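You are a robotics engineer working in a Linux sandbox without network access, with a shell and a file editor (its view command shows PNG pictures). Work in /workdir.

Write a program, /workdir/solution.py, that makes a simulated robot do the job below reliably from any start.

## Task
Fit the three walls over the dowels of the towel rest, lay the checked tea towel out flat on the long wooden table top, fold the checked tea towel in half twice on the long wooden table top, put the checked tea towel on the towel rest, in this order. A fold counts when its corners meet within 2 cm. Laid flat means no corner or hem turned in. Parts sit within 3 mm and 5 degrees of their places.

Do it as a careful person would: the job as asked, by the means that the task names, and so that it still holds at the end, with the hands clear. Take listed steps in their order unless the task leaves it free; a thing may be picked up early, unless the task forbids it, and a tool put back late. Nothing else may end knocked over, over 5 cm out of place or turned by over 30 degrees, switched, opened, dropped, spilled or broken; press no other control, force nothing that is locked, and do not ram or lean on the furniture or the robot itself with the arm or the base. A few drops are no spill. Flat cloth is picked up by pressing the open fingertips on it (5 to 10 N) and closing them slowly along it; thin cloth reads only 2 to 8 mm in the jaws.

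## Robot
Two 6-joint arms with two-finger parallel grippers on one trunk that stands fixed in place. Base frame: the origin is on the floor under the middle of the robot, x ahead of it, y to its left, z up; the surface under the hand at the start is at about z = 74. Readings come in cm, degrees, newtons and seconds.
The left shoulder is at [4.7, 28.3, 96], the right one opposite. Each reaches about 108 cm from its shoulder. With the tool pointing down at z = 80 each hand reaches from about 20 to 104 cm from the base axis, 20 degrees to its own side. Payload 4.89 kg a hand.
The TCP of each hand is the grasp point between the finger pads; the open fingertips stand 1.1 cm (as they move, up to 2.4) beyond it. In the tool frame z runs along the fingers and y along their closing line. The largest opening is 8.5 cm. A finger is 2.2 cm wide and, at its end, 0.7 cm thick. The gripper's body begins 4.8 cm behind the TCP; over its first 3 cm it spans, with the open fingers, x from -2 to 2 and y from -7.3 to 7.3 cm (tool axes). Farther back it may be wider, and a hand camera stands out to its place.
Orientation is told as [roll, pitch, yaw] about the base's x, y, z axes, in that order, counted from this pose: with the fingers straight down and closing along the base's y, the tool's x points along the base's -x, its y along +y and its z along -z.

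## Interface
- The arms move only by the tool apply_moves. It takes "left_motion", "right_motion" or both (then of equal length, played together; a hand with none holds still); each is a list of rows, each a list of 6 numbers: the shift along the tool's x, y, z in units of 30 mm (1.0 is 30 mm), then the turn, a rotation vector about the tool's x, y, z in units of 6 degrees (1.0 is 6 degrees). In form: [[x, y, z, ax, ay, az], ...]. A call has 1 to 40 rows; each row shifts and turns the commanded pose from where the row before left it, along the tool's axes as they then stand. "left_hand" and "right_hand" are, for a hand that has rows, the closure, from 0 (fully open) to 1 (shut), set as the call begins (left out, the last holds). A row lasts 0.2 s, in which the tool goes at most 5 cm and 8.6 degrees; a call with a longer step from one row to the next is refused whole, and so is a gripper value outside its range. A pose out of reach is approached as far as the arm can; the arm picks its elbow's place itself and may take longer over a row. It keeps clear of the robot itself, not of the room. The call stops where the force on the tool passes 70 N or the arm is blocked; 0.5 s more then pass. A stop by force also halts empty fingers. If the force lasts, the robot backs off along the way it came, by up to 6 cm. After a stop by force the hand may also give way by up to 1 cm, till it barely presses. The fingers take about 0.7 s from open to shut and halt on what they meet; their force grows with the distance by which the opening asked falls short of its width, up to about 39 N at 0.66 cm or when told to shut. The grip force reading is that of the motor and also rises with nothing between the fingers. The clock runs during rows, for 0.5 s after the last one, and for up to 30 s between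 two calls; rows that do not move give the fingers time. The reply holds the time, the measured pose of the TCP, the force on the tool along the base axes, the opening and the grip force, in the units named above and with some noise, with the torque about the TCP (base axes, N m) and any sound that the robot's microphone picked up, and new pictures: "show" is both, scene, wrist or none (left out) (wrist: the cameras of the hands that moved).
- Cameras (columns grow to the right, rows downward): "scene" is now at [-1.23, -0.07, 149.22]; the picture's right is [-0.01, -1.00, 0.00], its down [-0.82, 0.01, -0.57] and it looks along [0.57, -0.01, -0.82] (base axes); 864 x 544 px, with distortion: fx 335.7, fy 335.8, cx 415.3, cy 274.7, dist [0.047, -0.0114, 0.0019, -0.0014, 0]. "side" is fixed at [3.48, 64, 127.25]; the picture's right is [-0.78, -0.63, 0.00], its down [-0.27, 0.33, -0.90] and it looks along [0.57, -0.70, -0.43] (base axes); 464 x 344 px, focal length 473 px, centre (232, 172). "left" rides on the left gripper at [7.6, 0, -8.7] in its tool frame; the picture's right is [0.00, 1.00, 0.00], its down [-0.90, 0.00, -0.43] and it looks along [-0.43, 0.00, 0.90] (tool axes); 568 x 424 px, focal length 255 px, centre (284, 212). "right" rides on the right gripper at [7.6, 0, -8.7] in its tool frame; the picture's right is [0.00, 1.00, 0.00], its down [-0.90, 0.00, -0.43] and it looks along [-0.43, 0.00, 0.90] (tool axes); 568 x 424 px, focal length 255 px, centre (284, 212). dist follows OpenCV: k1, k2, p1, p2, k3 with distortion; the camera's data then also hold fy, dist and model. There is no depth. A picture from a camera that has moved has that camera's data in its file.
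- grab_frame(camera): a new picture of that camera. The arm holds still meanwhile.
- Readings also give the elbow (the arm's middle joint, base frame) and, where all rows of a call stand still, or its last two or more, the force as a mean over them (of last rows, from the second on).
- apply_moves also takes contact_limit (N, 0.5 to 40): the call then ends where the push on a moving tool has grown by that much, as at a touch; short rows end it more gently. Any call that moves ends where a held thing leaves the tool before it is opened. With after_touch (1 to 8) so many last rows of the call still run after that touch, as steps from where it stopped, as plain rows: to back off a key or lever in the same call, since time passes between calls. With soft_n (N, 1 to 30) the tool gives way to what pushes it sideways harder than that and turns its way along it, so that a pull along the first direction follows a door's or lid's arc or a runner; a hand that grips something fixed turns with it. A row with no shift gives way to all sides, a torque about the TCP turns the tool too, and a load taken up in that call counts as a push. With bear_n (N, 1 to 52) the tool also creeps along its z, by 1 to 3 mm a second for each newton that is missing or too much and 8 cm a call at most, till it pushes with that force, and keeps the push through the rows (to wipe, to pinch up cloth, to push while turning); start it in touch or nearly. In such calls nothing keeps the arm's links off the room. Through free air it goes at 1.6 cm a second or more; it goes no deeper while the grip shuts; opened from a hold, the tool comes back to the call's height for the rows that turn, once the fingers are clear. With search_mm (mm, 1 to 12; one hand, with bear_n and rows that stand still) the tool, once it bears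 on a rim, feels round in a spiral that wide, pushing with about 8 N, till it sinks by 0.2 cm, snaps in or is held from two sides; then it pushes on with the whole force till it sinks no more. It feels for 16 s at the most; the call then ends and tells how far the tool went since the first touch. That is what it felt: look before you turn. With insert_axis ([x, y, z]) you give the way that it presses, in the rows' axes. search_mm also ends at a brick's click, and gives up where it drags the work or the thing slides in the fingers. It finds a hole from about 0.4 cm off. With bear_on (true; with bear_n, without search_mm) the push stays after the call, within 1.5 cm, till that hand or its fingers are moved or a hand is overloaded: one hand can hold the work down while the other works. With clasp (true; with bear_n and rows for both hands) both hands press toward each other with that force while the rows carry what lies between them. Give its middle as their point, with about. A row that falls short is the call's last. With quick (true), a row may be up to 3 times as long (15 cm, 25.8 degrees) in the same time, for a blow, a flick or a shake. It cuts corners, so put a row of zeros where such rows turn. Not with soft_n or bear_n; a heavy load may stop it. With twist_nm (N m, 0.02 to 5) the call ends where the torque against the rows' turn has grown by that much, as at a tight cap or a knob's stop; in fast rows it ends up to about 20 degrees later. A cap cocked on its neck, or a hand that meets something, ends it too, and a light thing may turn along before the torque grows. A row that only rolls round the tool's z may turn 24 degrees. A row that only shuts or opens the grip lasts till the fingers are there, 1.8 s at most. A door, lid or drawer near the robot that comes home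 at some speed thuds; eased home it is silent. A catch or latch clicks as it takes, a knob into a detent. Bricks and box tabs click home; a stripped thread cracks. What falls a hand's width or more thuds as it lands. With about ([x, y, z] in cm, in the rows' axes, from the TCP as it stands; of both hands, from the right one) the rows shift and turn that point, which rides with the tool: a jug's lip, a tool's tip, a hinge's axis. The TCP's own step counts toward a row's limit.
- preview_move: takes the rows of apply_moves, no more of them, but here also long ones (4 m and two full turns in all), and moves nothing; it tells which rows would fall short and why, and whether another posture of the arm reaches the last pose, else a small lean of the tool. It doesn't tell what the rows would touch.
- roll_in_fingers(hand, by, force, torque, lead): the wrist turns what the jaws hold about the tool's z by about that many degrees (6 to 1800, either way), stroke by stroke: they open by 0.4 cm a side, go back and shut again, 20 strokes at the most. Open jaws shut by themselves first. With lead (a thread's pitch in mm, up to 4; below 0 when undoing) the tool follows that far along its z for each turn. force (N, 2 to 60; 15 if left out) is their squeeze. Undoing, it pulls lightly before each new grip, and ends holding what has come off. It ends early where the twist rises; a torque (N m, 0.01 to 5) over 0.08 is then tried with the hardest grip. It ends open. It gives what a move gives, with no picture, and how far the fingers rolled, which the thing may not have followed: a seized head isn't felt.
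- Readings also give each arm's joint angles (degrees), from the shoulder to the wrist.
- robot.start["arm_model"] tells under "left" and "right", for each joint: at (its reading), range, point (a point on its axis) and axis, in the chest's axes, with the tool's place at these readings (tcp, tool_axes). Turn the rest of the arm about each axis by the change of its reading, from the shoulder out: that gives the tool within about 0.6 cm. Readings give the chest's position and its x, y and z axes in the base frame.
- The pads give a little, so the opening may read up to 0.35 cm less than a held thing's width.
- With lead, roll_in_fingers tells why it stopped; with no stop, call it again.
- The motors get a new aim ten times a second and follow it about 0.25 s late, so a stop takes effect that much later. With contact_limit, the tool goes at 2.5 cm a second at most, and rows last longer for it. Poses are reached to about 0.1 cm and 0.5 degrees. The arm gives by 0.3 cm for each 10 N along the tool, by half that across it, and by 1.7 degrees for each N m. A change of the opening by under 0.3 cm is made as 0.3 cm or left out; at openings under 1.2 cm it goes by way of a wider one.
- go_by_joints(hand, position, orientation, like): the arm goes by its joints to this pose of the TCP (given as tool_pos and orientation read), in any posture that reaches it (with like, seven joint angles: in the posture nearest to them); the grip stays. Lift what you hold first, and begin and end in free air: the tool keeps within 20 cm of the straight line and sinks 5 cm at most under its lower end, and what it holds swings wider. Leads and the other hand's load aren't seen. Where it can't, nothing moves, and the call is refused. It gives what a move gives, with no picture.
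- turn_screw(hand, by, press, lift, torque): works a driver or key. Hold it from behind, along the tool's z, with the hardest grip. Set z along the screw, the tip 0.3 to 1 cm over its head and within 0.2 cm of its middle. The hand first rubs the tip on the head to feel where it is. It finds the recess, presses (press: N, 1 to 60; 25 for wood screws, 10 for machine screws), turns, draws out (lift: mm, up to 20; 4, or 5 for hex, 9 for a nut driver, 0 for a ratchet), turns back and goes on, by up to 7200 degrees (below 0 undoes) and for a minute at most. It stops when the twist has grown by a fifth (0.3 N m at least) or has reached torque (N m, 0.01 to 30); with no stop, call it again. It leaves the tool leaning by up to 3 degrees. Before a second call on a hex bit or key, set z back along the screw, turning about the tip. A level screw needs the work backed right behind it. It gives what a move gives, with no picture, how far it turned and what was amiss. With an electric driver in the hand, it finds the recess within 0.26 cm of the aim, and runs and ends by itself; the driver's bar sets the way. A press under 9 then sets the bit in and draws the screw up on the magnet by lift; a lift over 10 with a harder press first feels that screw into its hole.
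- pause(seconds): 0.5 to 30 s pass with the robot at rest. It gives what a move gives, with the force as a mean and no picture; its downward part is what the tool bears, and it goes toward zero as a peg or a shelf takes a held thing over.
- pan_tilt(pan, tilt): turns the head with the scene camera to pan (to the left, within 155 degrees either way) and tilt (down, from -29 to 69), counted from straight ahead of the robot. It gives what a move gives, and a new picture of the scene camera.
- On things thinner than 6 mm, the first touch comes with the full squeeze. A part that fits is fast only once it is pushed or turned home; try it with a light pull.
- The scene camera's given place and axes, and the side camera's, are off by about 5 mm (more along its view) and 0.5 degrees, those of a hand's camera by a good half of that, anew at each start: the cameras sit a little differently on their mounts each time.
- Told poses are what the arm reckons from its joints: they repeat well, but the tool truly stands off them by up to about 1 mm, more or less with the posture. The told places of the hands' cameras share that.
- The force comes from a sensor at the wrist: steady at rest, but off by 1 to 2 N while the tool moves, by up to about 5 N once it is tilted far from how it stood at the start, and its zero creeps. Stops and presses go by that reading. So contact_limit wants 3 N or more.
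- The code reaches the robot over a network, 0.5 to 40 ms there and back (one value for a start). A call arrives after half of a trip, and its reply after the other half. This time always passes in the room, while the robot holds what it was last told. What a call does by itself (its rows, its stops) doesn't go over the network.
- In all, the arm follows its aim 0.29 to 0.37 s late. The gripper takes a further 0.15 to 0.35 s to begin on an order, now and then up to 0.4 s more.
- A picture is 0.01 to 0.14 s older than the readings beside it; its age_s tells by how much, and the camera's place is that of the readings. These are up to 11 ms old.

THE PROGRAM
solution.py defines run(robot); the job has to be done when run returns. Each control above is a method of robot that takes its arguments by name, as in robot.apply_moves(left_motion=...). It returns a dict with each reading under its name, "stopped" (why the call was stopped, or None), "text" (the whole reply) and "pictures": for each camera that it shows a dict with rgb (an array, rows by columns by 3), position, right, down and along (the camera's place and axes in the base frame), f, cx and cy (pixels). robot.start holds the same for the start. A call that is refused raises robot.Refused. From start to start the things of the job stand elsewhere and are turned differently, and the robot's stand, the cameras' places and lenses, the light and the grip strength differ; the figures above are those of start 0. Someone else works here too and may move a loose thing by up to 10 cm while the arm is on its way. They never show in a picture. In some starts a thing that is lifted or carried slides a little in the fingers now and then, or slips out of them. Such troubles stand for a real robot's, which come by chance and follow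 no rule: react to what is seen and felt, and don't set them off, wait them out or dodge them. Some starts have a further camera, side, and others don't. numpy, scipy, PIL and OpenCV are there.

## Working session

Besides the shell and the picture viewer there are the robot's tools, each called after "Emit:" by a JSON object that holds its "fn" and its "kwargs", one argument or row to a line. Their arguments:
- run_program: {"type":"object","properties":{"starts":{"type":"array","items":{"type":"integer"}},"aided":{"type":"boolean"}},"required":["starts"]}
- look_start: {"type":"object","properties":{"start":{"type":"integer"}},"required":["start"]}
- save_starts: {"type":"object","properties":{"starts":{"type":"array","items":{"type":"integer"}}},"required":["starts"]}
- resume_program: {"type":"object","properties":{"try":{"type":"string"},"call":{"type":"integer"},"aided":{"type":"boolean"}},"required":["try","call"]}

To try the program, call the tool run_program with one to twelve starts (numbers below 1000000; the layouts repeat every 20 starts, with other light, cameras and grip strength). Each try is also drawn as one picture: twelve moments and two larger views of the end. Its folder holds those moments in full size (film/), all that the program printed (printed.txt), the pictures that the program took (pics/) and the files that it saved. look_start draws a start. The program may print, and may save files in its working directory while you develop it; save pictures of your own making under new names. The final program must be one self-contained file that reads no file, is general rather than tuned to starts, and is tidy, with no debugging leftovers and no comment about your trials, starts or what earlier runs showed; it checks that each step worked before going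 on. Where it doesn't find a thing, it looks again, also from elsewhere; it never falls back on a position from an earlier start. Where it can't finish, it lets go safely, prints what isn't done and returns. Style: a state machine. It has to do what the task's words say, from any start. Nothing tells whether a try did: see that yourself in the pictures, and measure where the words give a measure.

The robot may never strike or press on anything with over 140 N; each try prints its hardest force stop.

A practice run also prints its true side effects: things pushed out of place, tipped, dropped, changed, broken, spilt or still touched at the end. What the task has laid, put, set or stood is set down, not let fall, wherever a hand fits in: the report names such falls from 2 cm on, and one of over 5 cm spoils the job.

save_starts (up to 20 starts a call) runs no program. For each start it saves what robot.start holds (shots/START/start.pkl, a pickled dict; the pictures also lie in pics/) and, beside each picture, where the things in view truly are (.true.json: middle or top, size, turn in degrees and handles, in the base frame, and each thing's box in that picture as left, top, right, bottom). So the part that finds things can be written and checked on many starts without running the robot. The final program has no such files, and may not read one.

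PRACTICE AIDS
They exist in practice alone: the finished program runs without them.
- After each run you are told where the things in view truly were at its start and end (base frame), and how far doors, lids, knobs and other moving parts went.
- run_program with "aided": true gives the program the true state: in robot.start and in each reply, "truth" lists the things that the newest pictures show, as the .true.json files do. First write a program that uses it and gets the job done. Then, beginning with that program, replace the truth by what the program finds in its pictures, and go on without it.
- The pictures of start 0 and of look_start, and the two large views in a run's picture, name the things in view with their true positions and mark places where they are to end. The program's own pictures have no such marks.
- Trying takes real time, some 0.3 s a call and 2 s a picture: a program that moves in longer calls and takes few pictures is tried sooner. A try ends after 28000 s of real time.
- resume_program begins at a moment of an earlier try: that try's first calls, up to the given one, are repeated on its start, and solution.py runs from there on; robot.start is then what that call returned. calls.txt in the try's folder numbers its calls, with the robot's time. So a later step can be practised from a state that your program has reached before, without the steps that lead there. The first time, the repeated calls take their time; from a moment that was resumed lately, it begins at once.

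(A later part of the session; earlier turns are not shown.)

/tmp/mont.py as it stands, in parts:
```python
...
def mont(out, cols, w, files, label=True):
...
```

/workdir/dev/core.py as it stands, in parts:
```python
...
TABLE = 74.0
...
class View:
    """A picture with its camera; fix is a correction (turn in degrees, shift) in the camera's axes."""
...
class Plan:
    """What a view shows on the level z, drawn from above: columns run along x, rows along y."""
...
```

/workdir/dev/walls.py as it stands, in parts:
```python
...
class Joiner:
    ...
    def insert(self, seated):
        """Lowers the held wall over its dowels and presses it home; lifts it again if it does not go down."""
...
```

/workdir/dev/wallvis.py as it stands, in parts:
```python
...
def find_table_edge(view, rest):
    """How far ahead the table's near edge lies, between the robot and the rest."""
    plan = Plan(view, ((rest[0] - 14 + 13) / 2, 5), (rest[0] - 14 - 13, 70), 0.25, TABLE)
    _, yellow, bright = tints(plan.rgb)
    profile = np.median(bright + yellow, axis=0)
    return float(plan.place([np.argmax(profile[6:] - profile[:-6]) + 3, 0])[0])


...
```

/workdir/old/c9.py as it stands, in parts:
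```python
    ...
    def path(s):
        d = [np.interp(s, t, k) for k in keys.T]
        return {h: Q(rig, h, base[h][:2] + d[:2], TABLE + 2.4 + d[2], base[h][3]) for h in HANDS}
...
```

View /workdir/v/a.png

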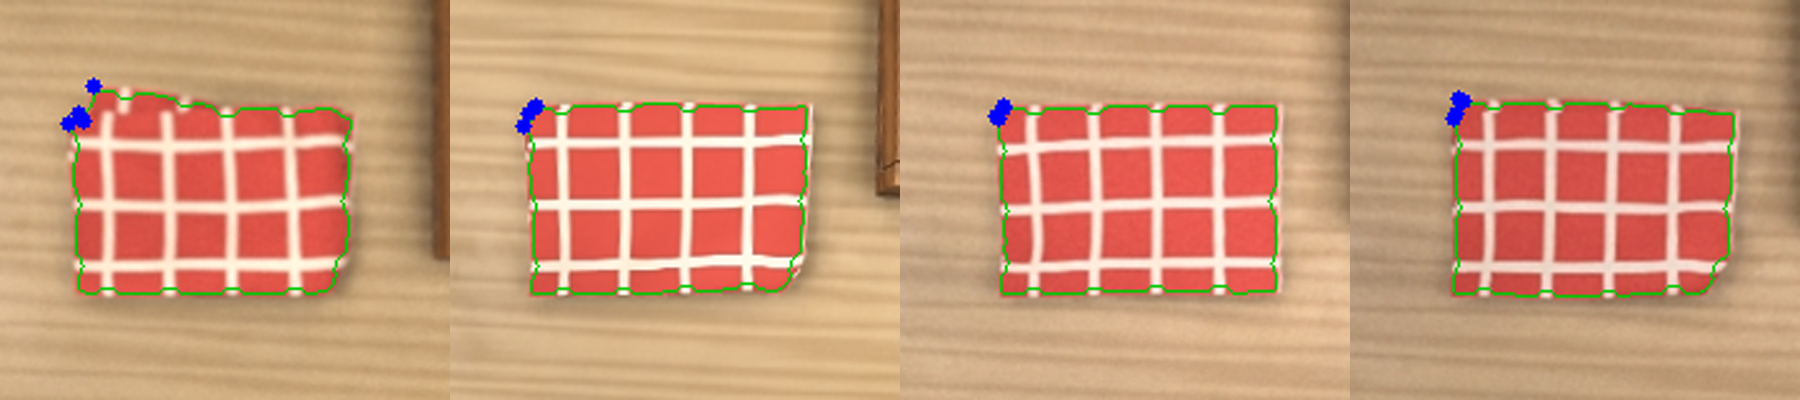

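```bash
cd /workdir
ls runs/042_start50/pics | head -5; cat > dev/t_edge.py <<'EOF'
import pickle,glob,sys,json
src=''.join(open(f'/workdir/dev/{p}.py').read() for p in ['core','wallvis'])
exec(compile(src,'all.py','exec'))
np.set_printoptions(precision=2,suppress=True,linewidth=250)
def load(f):
    d=json.load(open(f[:-4]+'.json')); d=dict(d); d['rgb']=cv2.imread(f)[...,::-1]; return d
E={1:20,16:20,2:25,12:25,6:35,7:35,8:35,18:35,13:40,10:50}
def rest_of(n):
    T=json.load(open(f'/workdir/shots/{n%20}/pics/000_scene.true.json')); T=T if isinstance(T,list) else T['things']
    t=[t for t in T if t['name']=='towel rest'][0]; return np.array([*t['centre'][:2],t['yaw']])
items=[(n,pickle.load(open(f'/workdir/shots/{n}/start.pkl','rb'))['pictures']['scene']) for n in range(20)]
for d in sorted(glob.glob('/workdir/runs/04[1-9]_*')):
    f=sorted(glob.glob(d+'/pics/*_scene.png'))
    f=[x for x in f if int(x.split('/')[-1][:3])<5]
    if f:
        try: items.append((int(d.split('start')[-1]),load(f[-1])))
        except Exception as e: print(d,e)
if __name__=='__main__':
    out=[]
    for n,p in items:
        out.append('%d:%.1f'%(n,find_table_edge(View(p),rest_of(n))-E.get(n%20,30)))
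    print(*out)
    ims=[]
    for n,p in items[-6:]+[items[10]]:
        r=rest_of(n); pl=Plan(View(p),((r[0]+10)/2,5),(r[0]-10,70),0.25,TABLE); ims.append(np.rot90(pl.rgb[::-1,:,::-1].astype(np.uint8)))
    sys.path.insert(0,'/workdir/dev'); from mont import mont; mont('/workdir/v/a.png',7,250,[np.ascontiguousarray(i) for i in ims])
EOF
python3 dev/t_edge.py
```

```text
000_left.json
000_left.png
000_right.json
000_right.png
000_scene.json
0:-1.9 1:-0.6 2:-1.6 3:-0.1 4:-0.4 5:-0.6 6:-1.4 7:-1.4 8:-1.8 9:-0.8 10:-0.4 11:-0.1 12:-0.8 13:-1.6 14:-0.2 15:-0.4 16:-0.9 17:-0.4 18:-0.7 19:-0.9 0:-2.1 1:-0.6 10:-0.4 16:-0.9 19:-0.9 6:-1.4 40:-1.9 41:-0.1 42:-0.6 46:-2.2 50:-32.9 59:-0.9
```

View /workdir/v/a.png

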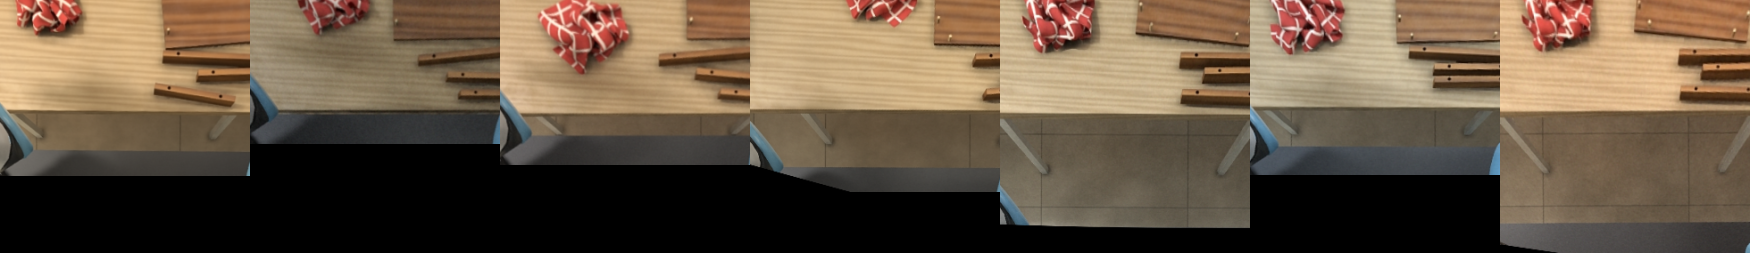

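```bash
cd /workdir; ls; wc -l dev/*.py
```

```text
dev
old
pics
runs
shots
solution.py
start0
v
    12 dev/build.py
   400 dev/cloth.py
    98 dev/clothvis.py
   353 dev/core.py
    81 dev/devtools.py
     1 dev/j1.py
   163 dev/job.py
    46 dev/k1.py
     9 dev/last.py
    28 dev/lg.py
    72 dev/mock.py
    20 dev/mont.py
     7 dev/off.py
    19 dev/p1.py
    11 dev/sk.py
     6 dev/sub.py
    26 dev/t_edge.py
    19 dev/t_stray.py
    12 dev/w1.py
    37 dev/w2.py
   334 dev/walls.py
   286 dev/wallvis.py
     9 dev/wr.py
    22 dev/x1.py
    30 dev/x2.py
    32 dev/x3.py
    45 dev/x4.py
    17 dev/xlib.py
  2195 total
```

```bash
cd /workdir; cat dev/core.py; cat dev/job.py
```

```text
"""Fit the walls of the towel rest, lay the tea towel out, fold it twice and put it on the rest.

Lengths are in cm and angles in degrees, in the base frame. A hand's pose is
[x, y, z, yaw, lean_x, lean_y]: the tool points down, is turned by yaw about the vertical and is
then leant by the horizontal rotation vector (lean_x, lean_y).
"""
import collections
import itertools

import cv2
import numpy as np
from scipy import ndimage
from scipy.optimize import least_squares
from scipy.spatial.transform import Rotation

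TABLE = 74.0
TRAVEL_LEVEL = TABLE + 20.0
HANDS = ("left", "right")
TOOL_DOWN = np.diag([-1.0, 1.0, -1.0])
CAMERA_IN_TOOL = np.array([7.6, 0.0, -8.7])
FULL_OPENING = 8.5
FINGERTIP = 2.4
FINGER_THICKNESS = 1.3
ABOVE_FINGERS = 243
QUADRANTS = np.array([[-1, -1], [1, -1], [1, 1], [-1, 1]])
SIDE = {"left": 1, "right": -1}
PARKING = {"left": np.array([42, 50, TABLE + 32, 0, 0, 0]), "right": np.array([42, -32, TABLE + 32, 0, 0, 0])}
RIGHT_ASIDE = np.array([48, -66, TABLE + 32, 0, 0, 0])


class Setback(Exception):
    """A step did not go as planned; the state machine looks again and decides anew."""


# ---------------------------------------------------------------- geometry

def heading(angle):
    return np.array([np.cos(np.radians(angle)), np.sin(np.radians(angle))])


def bearing(vector):
    return float(np.degrees(np.arctan2(vector[1], vector[0])))


def unit(vector):
    return np.asarray(vector, float) / max(np.linalg.norm(vector), 1e-9)


def across(vector):
    return np.array([-vector[1], vector[0]], float)


def wrap(angle, period=360.0, near=0.0):
    return (angle - near + period / 2) % period - period / 2 + near


def placed(frame, local):
    """Points given in a frame (x, y, turn) on the table, in the base frame."""
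    axis = heading(frame[2])
    return np.asarray(frame[:2]) + np.asarray(local, float) @ np.array([axis, across(axis)])


def seen_from(frame, points):
    """Points given in the base frame, in a frame (x, y, turn) on the table."""
    return placed([0, 0, -frame[2]], np.asarray(points)[..., :2] - frame[:2])


def pose_at(xy, z, yaw=0.0, lean=(0.0, 0.0)):
    return np.array([xy[0], xy[1], z, yaw, lean[0], lean[1]], float)


def raised(pose, by):
    return pose + np.array([0, 0, by, 0, 0, 0])


def shifted(pose, by):
    return pose + np.array([by[0], by[1], 0, 0, 0, 0])


def tool_axes(pose):
    turn = Rotation.from_rotvec([pose[4], pose[5], 0], degrees=True) * Rotation.from_euler("z", pose[3], degrees=True)
    return turn.as_matrix() @ TOOL_DOWN


def advanced(pose, by):
    """A pose moved along its fingers."""
    return pose + np.append(by * tool_axes(pose)[:, 2], np.zeros(3))


def lean_toward(direction, angle):
    """The lean that makes the fingers point that many degrees toward a level direction."""
    return -across(unit(direction)) * angle


# ---------------------------------------------------------------- pictures

class View:
    """A picture with its camera; fix is a correction (turn in degrees, shift) in the camera's axes."""

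    def __init__(self, picture, fix=np.zeros(6), rows=None):
        self.picture = picture
        self.rgb = np.ascontiguousarray(picture["rgb"][:rows])
        told = np.array([picture["right"], picture["down"], picture["along"]], float).T
        self.axes = told @ Rotation.from_rotvec(fix[:3], degrees=True).as_matrix()
        self.eye = np.asarray(picture["position"], float) + told @ fix[3:]
        self.focal = np.array([picture["f"], picture.get("fy", picture["f"])], float)
        self.middle = np.array([picture["cx"], picture["cy"]], float) - 0.5
        self.dist = np.array(picture.get("dist", np.zeros(5)), float)

    def project(self, points):
        seen = (np.asarray(points, float) - self.eye) @ self.axes
        x, y = np.moveaxis(seen[..., :2] / np.maximum(seen[..., 2:], 1e-3), -1, 0)
        if self.dist.any():
            k1, k2, p1, p2, k3 = self.dist
            r2 = np.minimum(x * x + y * y, 3.0)
            gain = 1 + r2 * (k1 + r2 * (k2 + r2 * k3))
            x, y = (x * gain + 2 * p1 * x * y + p2 * (r2 + 2 * x * x),
                    y * gain + 2 * p2 * x * y + p1 * (r2 + 2 * y * y))
        return np.stack([x, y], -1) * self.focal + self.middle

    def rays(self, pixels):
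        flat = (np.asarray(pixels, float).reshape(-1, 1, 2) - self.middle) / self.focal
        flat = cv2.undistortPoints(flat, np.eye(3), self.dist)[:, 0]
        return np.c_[flat, np.ones(len(flat))] @ self.axes.T

    def on_level(self, pixels, z):
        rays = self.rays(pixels)
        return (self.eye + rays * ((z - self.eye[2]) / rays[:, 2:]))[:, :2]


class Plan:
    """What a view shows on the level z, drawn from above: columns run along x, rows along y."""

    def __init__(self, view, middle, size, step, z):
        self.view, self.step, self.z = view, step, z
        count = np.round(np.broadcast_to(size, 2) / step).astype(int)
        self.origin = np.asarray(middle[:2], float) - (count - 1) * step / 2
        x, y = np.meshgrid(*(self.origin[i] + step * np.arange(count[i]) for i in range(2)))
        self.pixels = view.project(np.dstack([x, y, np.full_like(x, z)])).astype(np.float32)
        self.rgb = self.draw(view.rgb.astype(np.float32))
        self.seen = self.draw(np.ones(view.rgb.shape[:2], np.float32)) > 0.99

    def draw(self, image):
        return cv2.remap(image, self.pixels[..., 0], self.pixels[..., 1], cv2.INTER_LINEAR)

    def place(self, cells):
        return self.origin + self.step * np.asarray(cells, float)

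    def places(self):
        return self.place(np.dstack(np.indices(self.seen.shape)[::-1]))

    def cell(self, points):
        return (np.asarray(points, float) - self.origin) / self.step

    def sample(self, image, points):
        cells = self.cell(points)
        return ndimage.map_coordinates(image.astype(np.float32), [cells[..., 1], cells[..., 0]], order=1)

    def disc(self, diameter):
        width = int(diameter / self.step) // 2 * 2 + 1
        return cv2.getStructuringElement(cv2.MORPH_ELLIPSE, (width, width))

    def opened(self, mask, diameter):
        return cv2.morphologyEx(mask.astype(np.uint8), cv2.MORPH_OPEN, self.disc(diameter)) > 0

    def closed(self, mask, diameter):
        return cv2.morphologyEx(mask.astype(np.uint8), cv2.MORPH_CLOSE, self.disc(diameter)) > 0


def tints(rgb, blur=1.0):
    """Redness, yellowness and brightness; the first two do not change in a shadow."""
    logs = np.log(cv2.GaussianBlur(rgb.astype(np.float32), (0, 0), blur) + 4.0)
    return logs[..., 0] - logs[..., 1], logs[..., 1] - logs[..., 2], logs.mean(-1)


def table_tints(plan):
    """The tints of the bare table top, as the commonest warm and pale colour in a plan."""
    red, yellow, bright = tints(plan.rgb)
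    warm = plan.seen & (yellow > 0.13) & (red < 0.3) & (bright > 4.3)
    if warm.sum() < 50:
        return 0.17, 0.3, 5.0
    return tuple(float(np.median(t[warm])) for t in (red, yellow, bright))


# ---------------------------------------------------------------- the robot

class Rig:
    """The two arms and the cameras, moved by poses in the base frame."""

    def __init__(self, robot):
        self.robot = robot
        self.now = robot.start
        self.yaw = {hand: 0.0 for hand in HANDS}
        self.fix = {camera: np.zeros(6) for camera in HANDS + ("scene",)}
        chest = np.array(robot.start["chest position"], float)
        self.base = {hand: chest + robot.start["arm_model"][hand]["point"][0] for hand in HANDS}

    def pose(self, hand):
        turn = Rotation.from_euler("xyz", self.now[hand + "_orientation"], degrees=True)
        up = turn.apply([0, 0, 1.0])
        lean = across(unit(up[:2])) * np.degrees(np.arccos(np.clip(up[2], -1, 1)))
        level = Rotation.from_rotvec([-lean[0], -lean[1], 0], degrees=True) * turn
        yaw = wrap(bearing(level.apply([1.0, 0, 0])), near=self.yaw[hand])
        return pose_at(self.now[hand + "_tool_pos"], self.now[hand + "_tool_pos"][2], yaw, lean)

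    def opening(self, hand):
        return self.now[hand + "_grip_width"]

    def force(self, hand):
        return np.array(self.now[hand + "_ft_force"], float)

    def azimuth(self, hand, point):
        """The direction of the arm's plane when its wrist is over a point."""
        offset = np.asarray(point[:2]) - self.base[hand][:2]
        return bearing(offset) + SIDE[hand] * np.degrees(np.arcsin(min(13.4 / np.linalg.norm(offset), 1.0)))

    def slack(self, hand, pose):
        """How far a pose lies inside the arm's reach; below zero it is out of reach."""
        fingers = tool_axes(pose)[:, 2]
        wrist = pose[:3] - 24.2 * fingers
        azimuth = self.azimuth(hand, wrist)
        outward = np.append(heading(azimuth), 0)
        last_link = unit(np.cross(fingers, np.append(across(outward), 0)))
        span = wrist - 10.0 * last_link - self.base[hand]
        stretch = np.hypot(span @ outward, span[2])
        return 80.5 - stretch

    def tip(self, hand):
        """The hand's pose, told for the point where its shut fingertips meet."""
        return advanced(self.pose(hand), FINGERTIP)

    def behind_tip(self, hand, tip):
        """The hand's pose for a pose of its fingertips, leant outward as far as its reach demands."""
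        azimuth = self.azimuth(hand, tip)
        for angle in range(0, 60, 2):
            pose = advanced(pose_at(tip, tip[2], np.clip(tip[3], azimuth - 155, azimuth + 155),
                                    tip[4:] + lean_toward(heading(azimuth), angle)), -FINGERTIP)
            if self.slack(hand, pose) >= 0:
                break
        return pose

    def call(self, control, **arguments):
        try:
            self.now = getattr(self.robot, control)(**arguments)
        except self.robot.Refused as refusal:
            raise Setback(f"a move was refused: {refusal}") from refusal
        for hand in HANDS:
            self.yaw[hand] = self.pose(hand)[3]
        trace(self, control, arguments)  # DEV
        return self.now

    def rows(self, hand, path):
        """The steps in the tool's axes that take a hand through these poses, from where it stands."""
        poses = [self.pose(hand)] + list(path)
        axes = [tool_axes(pose) for pose in poses]
        return [np.r_[axes[i].T @ (poses[i + 1] - poses[i])[:3] / 3.0,
                      Rotation.from_matrix(axes[i].T @ axes[i + 1]).as_rotvec(degrees=True) / 6.0].tolist()
                for i in range(len(path))]

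    def reaches(self, hand, pose):
        """Whether a hand can come down to a pose from above."""
        rows = self.rows(hand, [(self.pose(hand) + raised(pose, 14)) / 2, raised(pose, 14), pose])
        return "fall short" not in self.robot.preview_move(**{hand + "_motion": rows})["text"]

    def play(self, paths, **options):
        """Runs each hand through its poses, one a row."""
        length = len(next(iter(paths.values())))
        rows = {hand: self.rows(hand, path) for hand, path in paths.items()}
        for first in range(0, length, 40):
            for hand in paths:
                self.yaw[hand] = paths[hand][min(first + 40, length) - 1][3]
            self.call("apply_moves", **{hand + "_motion": rows[hand][first:first + 40] for hand in paths}, **options)
            if self.now["stopped"]:
                break
        return self.now["stopped"]

    def move(self, routes, speed=22.0, **options):
        """Moves the hands together through their waypoints, in straight lines (speed in cm/s)."""
        routes = {hand: np.vstack([self.pose(hand), np.atleast_2d(route)]) for hand, route in routes.items()}
        paths = {hand: [] for hand in routes}
        for leg, pace in enumerate(np.broadcast_to(speed, len(next(iter(routes.values()))) - 1)):
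            steps = {hand: route[leg + 1] - route[leg] for hand, route in routes.items()}
            count = int(np.ceil(max(max(np.linalg.norm(step[:3]) / (0.2 * pace), np.linalg.norm(step[3:]) / 8.0, 1)
                                    for step in steps.values())))
            for hand, step in steps.items():
                paths[hand] += [routes[hand][leg] + step * (i + 1) / count for i in range(count)]
        return self.play(paths, **options)

    def go(self, routes, speed=22.0, **options):
        """A move through free air, which has to arrive."""
        self.move(routes, speed, **options)
        self.check_arrival(routes)

    def glide(self, routes, speed=18.0, **options):
        """Moves the fingertips together through their waypoints, starting and ending gently."""
        routes = {hand: np.vstack([self.tip(hand), np.atleast_2d(route)]) for hand, route in routes.items()}
        legs = np.array([np.diff(route, axis=0) for route in routes.values()])
        times = np.r_[0, np.cumsum(np.maximum(np.linalg.norm(legs[..., :3], axis=-1) / speed,
                                              np.linalg.norm(legs[..., 3:], axis=-1) / 36.0).max(0) + 1e-3)]
        count, excess = int(times[-1] / 0.2) + 3, np.inf
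        while excess > 1 and count < 400:
            pace = np.minimum(np.minimum(np.arange(count), np.arange(count)[::-1]) + 1, 3)
            moments = times[-1] * np.cumsum(pace) / pace.sum()
            paths = {hand: [self.behind_tip(hand, tip) for tip in
                            np.transpose([np.interp(moments, times, column) for column in route.T])]
                     for hand, route in routes.items()}
            steps = np.array([np.diff([self.pose(hand)] + path, axis=0) for hand, path in paths.items()])
            excess = max(np.linalg.norm(steps[..., :3], axis=-1).max() / 4.8,
                         np.linalg.norm(steps[..., 3:], axis=-1).max() / 8.3)
            count = int(count * excess) + 1
        self.play(paths, **options)
        self.check_arrival(paths)

    def travel(self, tips, **options):
        """Rises, crosses and sinks to these poses of the fingertips."""
        routes = {}
        for hand, tip in tips.items():
            here = self.tip(hand)
            level = max(tip[2], min(here[2], TRAVEL_LEVEL))
            routes[hand] = [raised(here, max(min(level, TRAVEL_LEVEL) - here[2], 0)), raised(tip, level - tip[2]), tip]
        self.glide(routes, 22.0, **options)

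    def park(self, hand, place=None):
        """Takes an empty hand out of the way."""
        place = PARKING[hand] if place is None else place
        if np.linalg.norm((self.tip(hand) - place)[:3]) > 2:
            self.travel({hand: place}, **jaws([hand], FULL_OPENING))

    def check_arrival(self, routes):
        for hand, route in routes.items():
            miss = self.pose(hand) - np.atleast_2d(route)[-1]
            if self.now["stopped"] or np.linalg.norm(miss[:3]) > 1.5 or np.linalg.norm(miss[3:]) > 5:
                note("   short", hand, self.pose(hand), np.atleast_2d(route)[-1])  # DEV
                raise Setback(f"the {hand} hand's move ended early: {self.now['stopped'] or 'out of reach'}")

    def settle(self, hand, pose):
        """Takes up what a move has left of the way."""
        for _ in range(4):
            miss = self.pose(hand) - pose
            if np.linalg.norm(miss[:3]) < 0.06 and np.abs(miss[3:]).max() < 0.22:
                break
            self.move({hand: pose}, speed=5.0)

    def hold(self, hands, rows=1, **options):
        return self.play({hand: [self.pose(hand)] * rows for hand in hands}, **options)

    def look(self, camera, rows=None):
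        return View(self.robot.grab_frame(camera=camera)["pictures"][camera], self.fix[camera], rows)


def jaws(hands, opening):
    """The arguments of a move that set these hands to an opening."""
    return {hand + "_hand": float(np.clip(1 - opening / FULL_OPENING, 0, 1)) for hand in hands}


# ---------------------------------------------------------------- the job

TIME_LIMIT = 3000.0
MOST_SETBACKS = 40
STEPS = ("fitting the walls", "laying the towel flat", "the first fold", "the second fold", "putting the towel on the rest")


class Job:
    """The state machine: each state does one thing and returns the state that follows, or None at the end."""

    def __init__(self, robot):
        self.rig = Rig(robot)
        self.joiner = Joiner(self.rig)
        self.folder = self.outline = self.sheet = None
        self.uncalibrated = list(HANDS)
        self.steps_done = self.lays = self.smoothings = 0
        self.after_survey = self.check_laid
        self.after_setback = self.put_wall_back

    # ---- the walls

    def locate_rest(self):
        if self.joiner.frame is None:
            self.joiner.find_rest()
        return self.calibrate if self.uncalibrated else self.check_walls

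    def calibrate(self):
        self.joiner.calibrate_camera(self.uncalibrated[0])
        self.uncalibrated.pop(0)
        return self.locate_rest

    def check_walls(self):
        self.after_setback = self.put_wall_back
        self.joiner.inspect()
        if len(self.joiner.fitted) < len(SEATS):
            self.steps_done, self.after_survey = 0, self.check_laid
            return self.fit_wall
        self.folder = self.folder or Folder(self.rig, self.joiner.frame, self.joiner.edge)
        self.folder.rest = self.joiner.frame
        self.steps_done = max(self.steps_done, 1)
        return self.clear_hands if self.steps_done == len(STEPS) else self.survey

    def fit_wall(self):
        self.joiner.fit_next_wall()
        return self.check_walls

    # ---- judging the towel

    def survey(self):
        self.after_setback = self.put_towel_down
        self.outline = self.folder.survey()
        self.sheet = Sheet(self.outline)
        note("sheet", self.sheet.size, "dent", float(self.sheet.dent), self.sheet.frame, "area", self.outline.area)  # DEV
        return self.after_survey

    def check_laid(self):
        self.steps_done, self.after_survey = 1, self.check_laid
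        if self.smoothings and self.sheet.measures(FLAT, 0.65, 1.8, 1.0):
            self.steps_done = 2
            return self.fold_across
        if self.smoothings < 2 and self.sheet.measures(FLAT, 1.7, 1.8, 1.9):
            return self.smooth
        if self.lays < 5 and (self.sheet.shows_long_edge(-1) or self.sheet.shows_long_edge(1)):
            return self.lay_again
        return self.draw_out

    def check_half(self):
        if not self.sheet.measures(HALF, 1.2, 1.3, 1.4):
            return self.check_laid
        self.steps_done = 3
        return self.fold_along

    def check_quarter(self):
        if not self.sheet.measures(QUARTER, 1.5, 1.4, 1.4):
            return self.check_laid
        self.steps_done = 4
        return self.put_on_rest

    def check_put(self):
        if off_plate(self.folder.rest, self.sheet.corners).max() > 0 or not self.sheet.measures(QUARTER, 1.8, 1.6, 1.7):
            return self.check_laid
        self.steps_done = 5
        return self.check_walls

    # ---- handling the towel

    def draw_out(self):
        self.lays = self.smoothings = 0
        self.folder.draw_out(self.outline)
        self.after_survey = self.double_over
        return self.survey

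    def double_over(self):
        self.after_survey = self.check_laid
        if self.folder.lay_diagonal(self.outline) > TOWEL[0]:
            self.after_survey = self.open_out
        return self.survey

    def open_out(self):
        self.after_survey = self.check_laid
        self.folder.open_out(self.outline)
        return self.survey

    def lay_again(self):
        self.lays, self.smoothings = self.lays + 1, 0
        self.folder.lay_again(self.sheet)
        return self.survey

    def smooth(self):
        self.smoothings += 1
        self.folder.smooth(self.sheet)
        return self.survey

    def fold_across(self):
        self.lays = self.smoothings = 0
        self.folder.fold_across(self.sheet)
        self.after_survey = self.check_half
        return self.survey

    def fold_along(self):
        self.folder.fold_along(self.sheet)
        self.after_survey = self.check_quarter
        return self.check_walls

    def put_on_rest(self):
        self.folder.put_on_rest(self.sheet)
        self.after_survey = self.check_put
        return self.survey

    # ---- setbacks and the end

    def put_wall_back(self):
        self.joiner.put_back()
        return self.locate_rest

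    def put_towel_down(self):
        self.folder.put_down()
        return self.survey

    def give_up(self):
        self.after_setback()
        return self.clear_hands

    def clear_hands(self):
        self.rig.travel(PARKING, **jaws(HANDS, FULL_OPENING))


def run(robot):
    job, setbacks = Job(robot), 0
    state = job.locate_rest
    while state is not None and setbacks < MOST_SETBACKS + 3:
        if state != job.clear_hands and (setbacks >= MOST_SETBACKS or job.rig.now["time"] > TIME_LIMIT):
            state = job.give_up
        try:
            note("STATE", state.__name__)  # DEV
            state = state()
        except (Setback, ValueError) as setback:
            print(f"Setback in {state.__name__}: {setback}")
            note("SETBACK", state.__name__, setback); oops(setback)  # DEV
            state, setbacks = job.after_setback, setbacks + 1
    print("Not done: " + ", ".join(STEPS[job.steps_done:]) if job.steps_done < len(STEPS) else "The job is done.")
```

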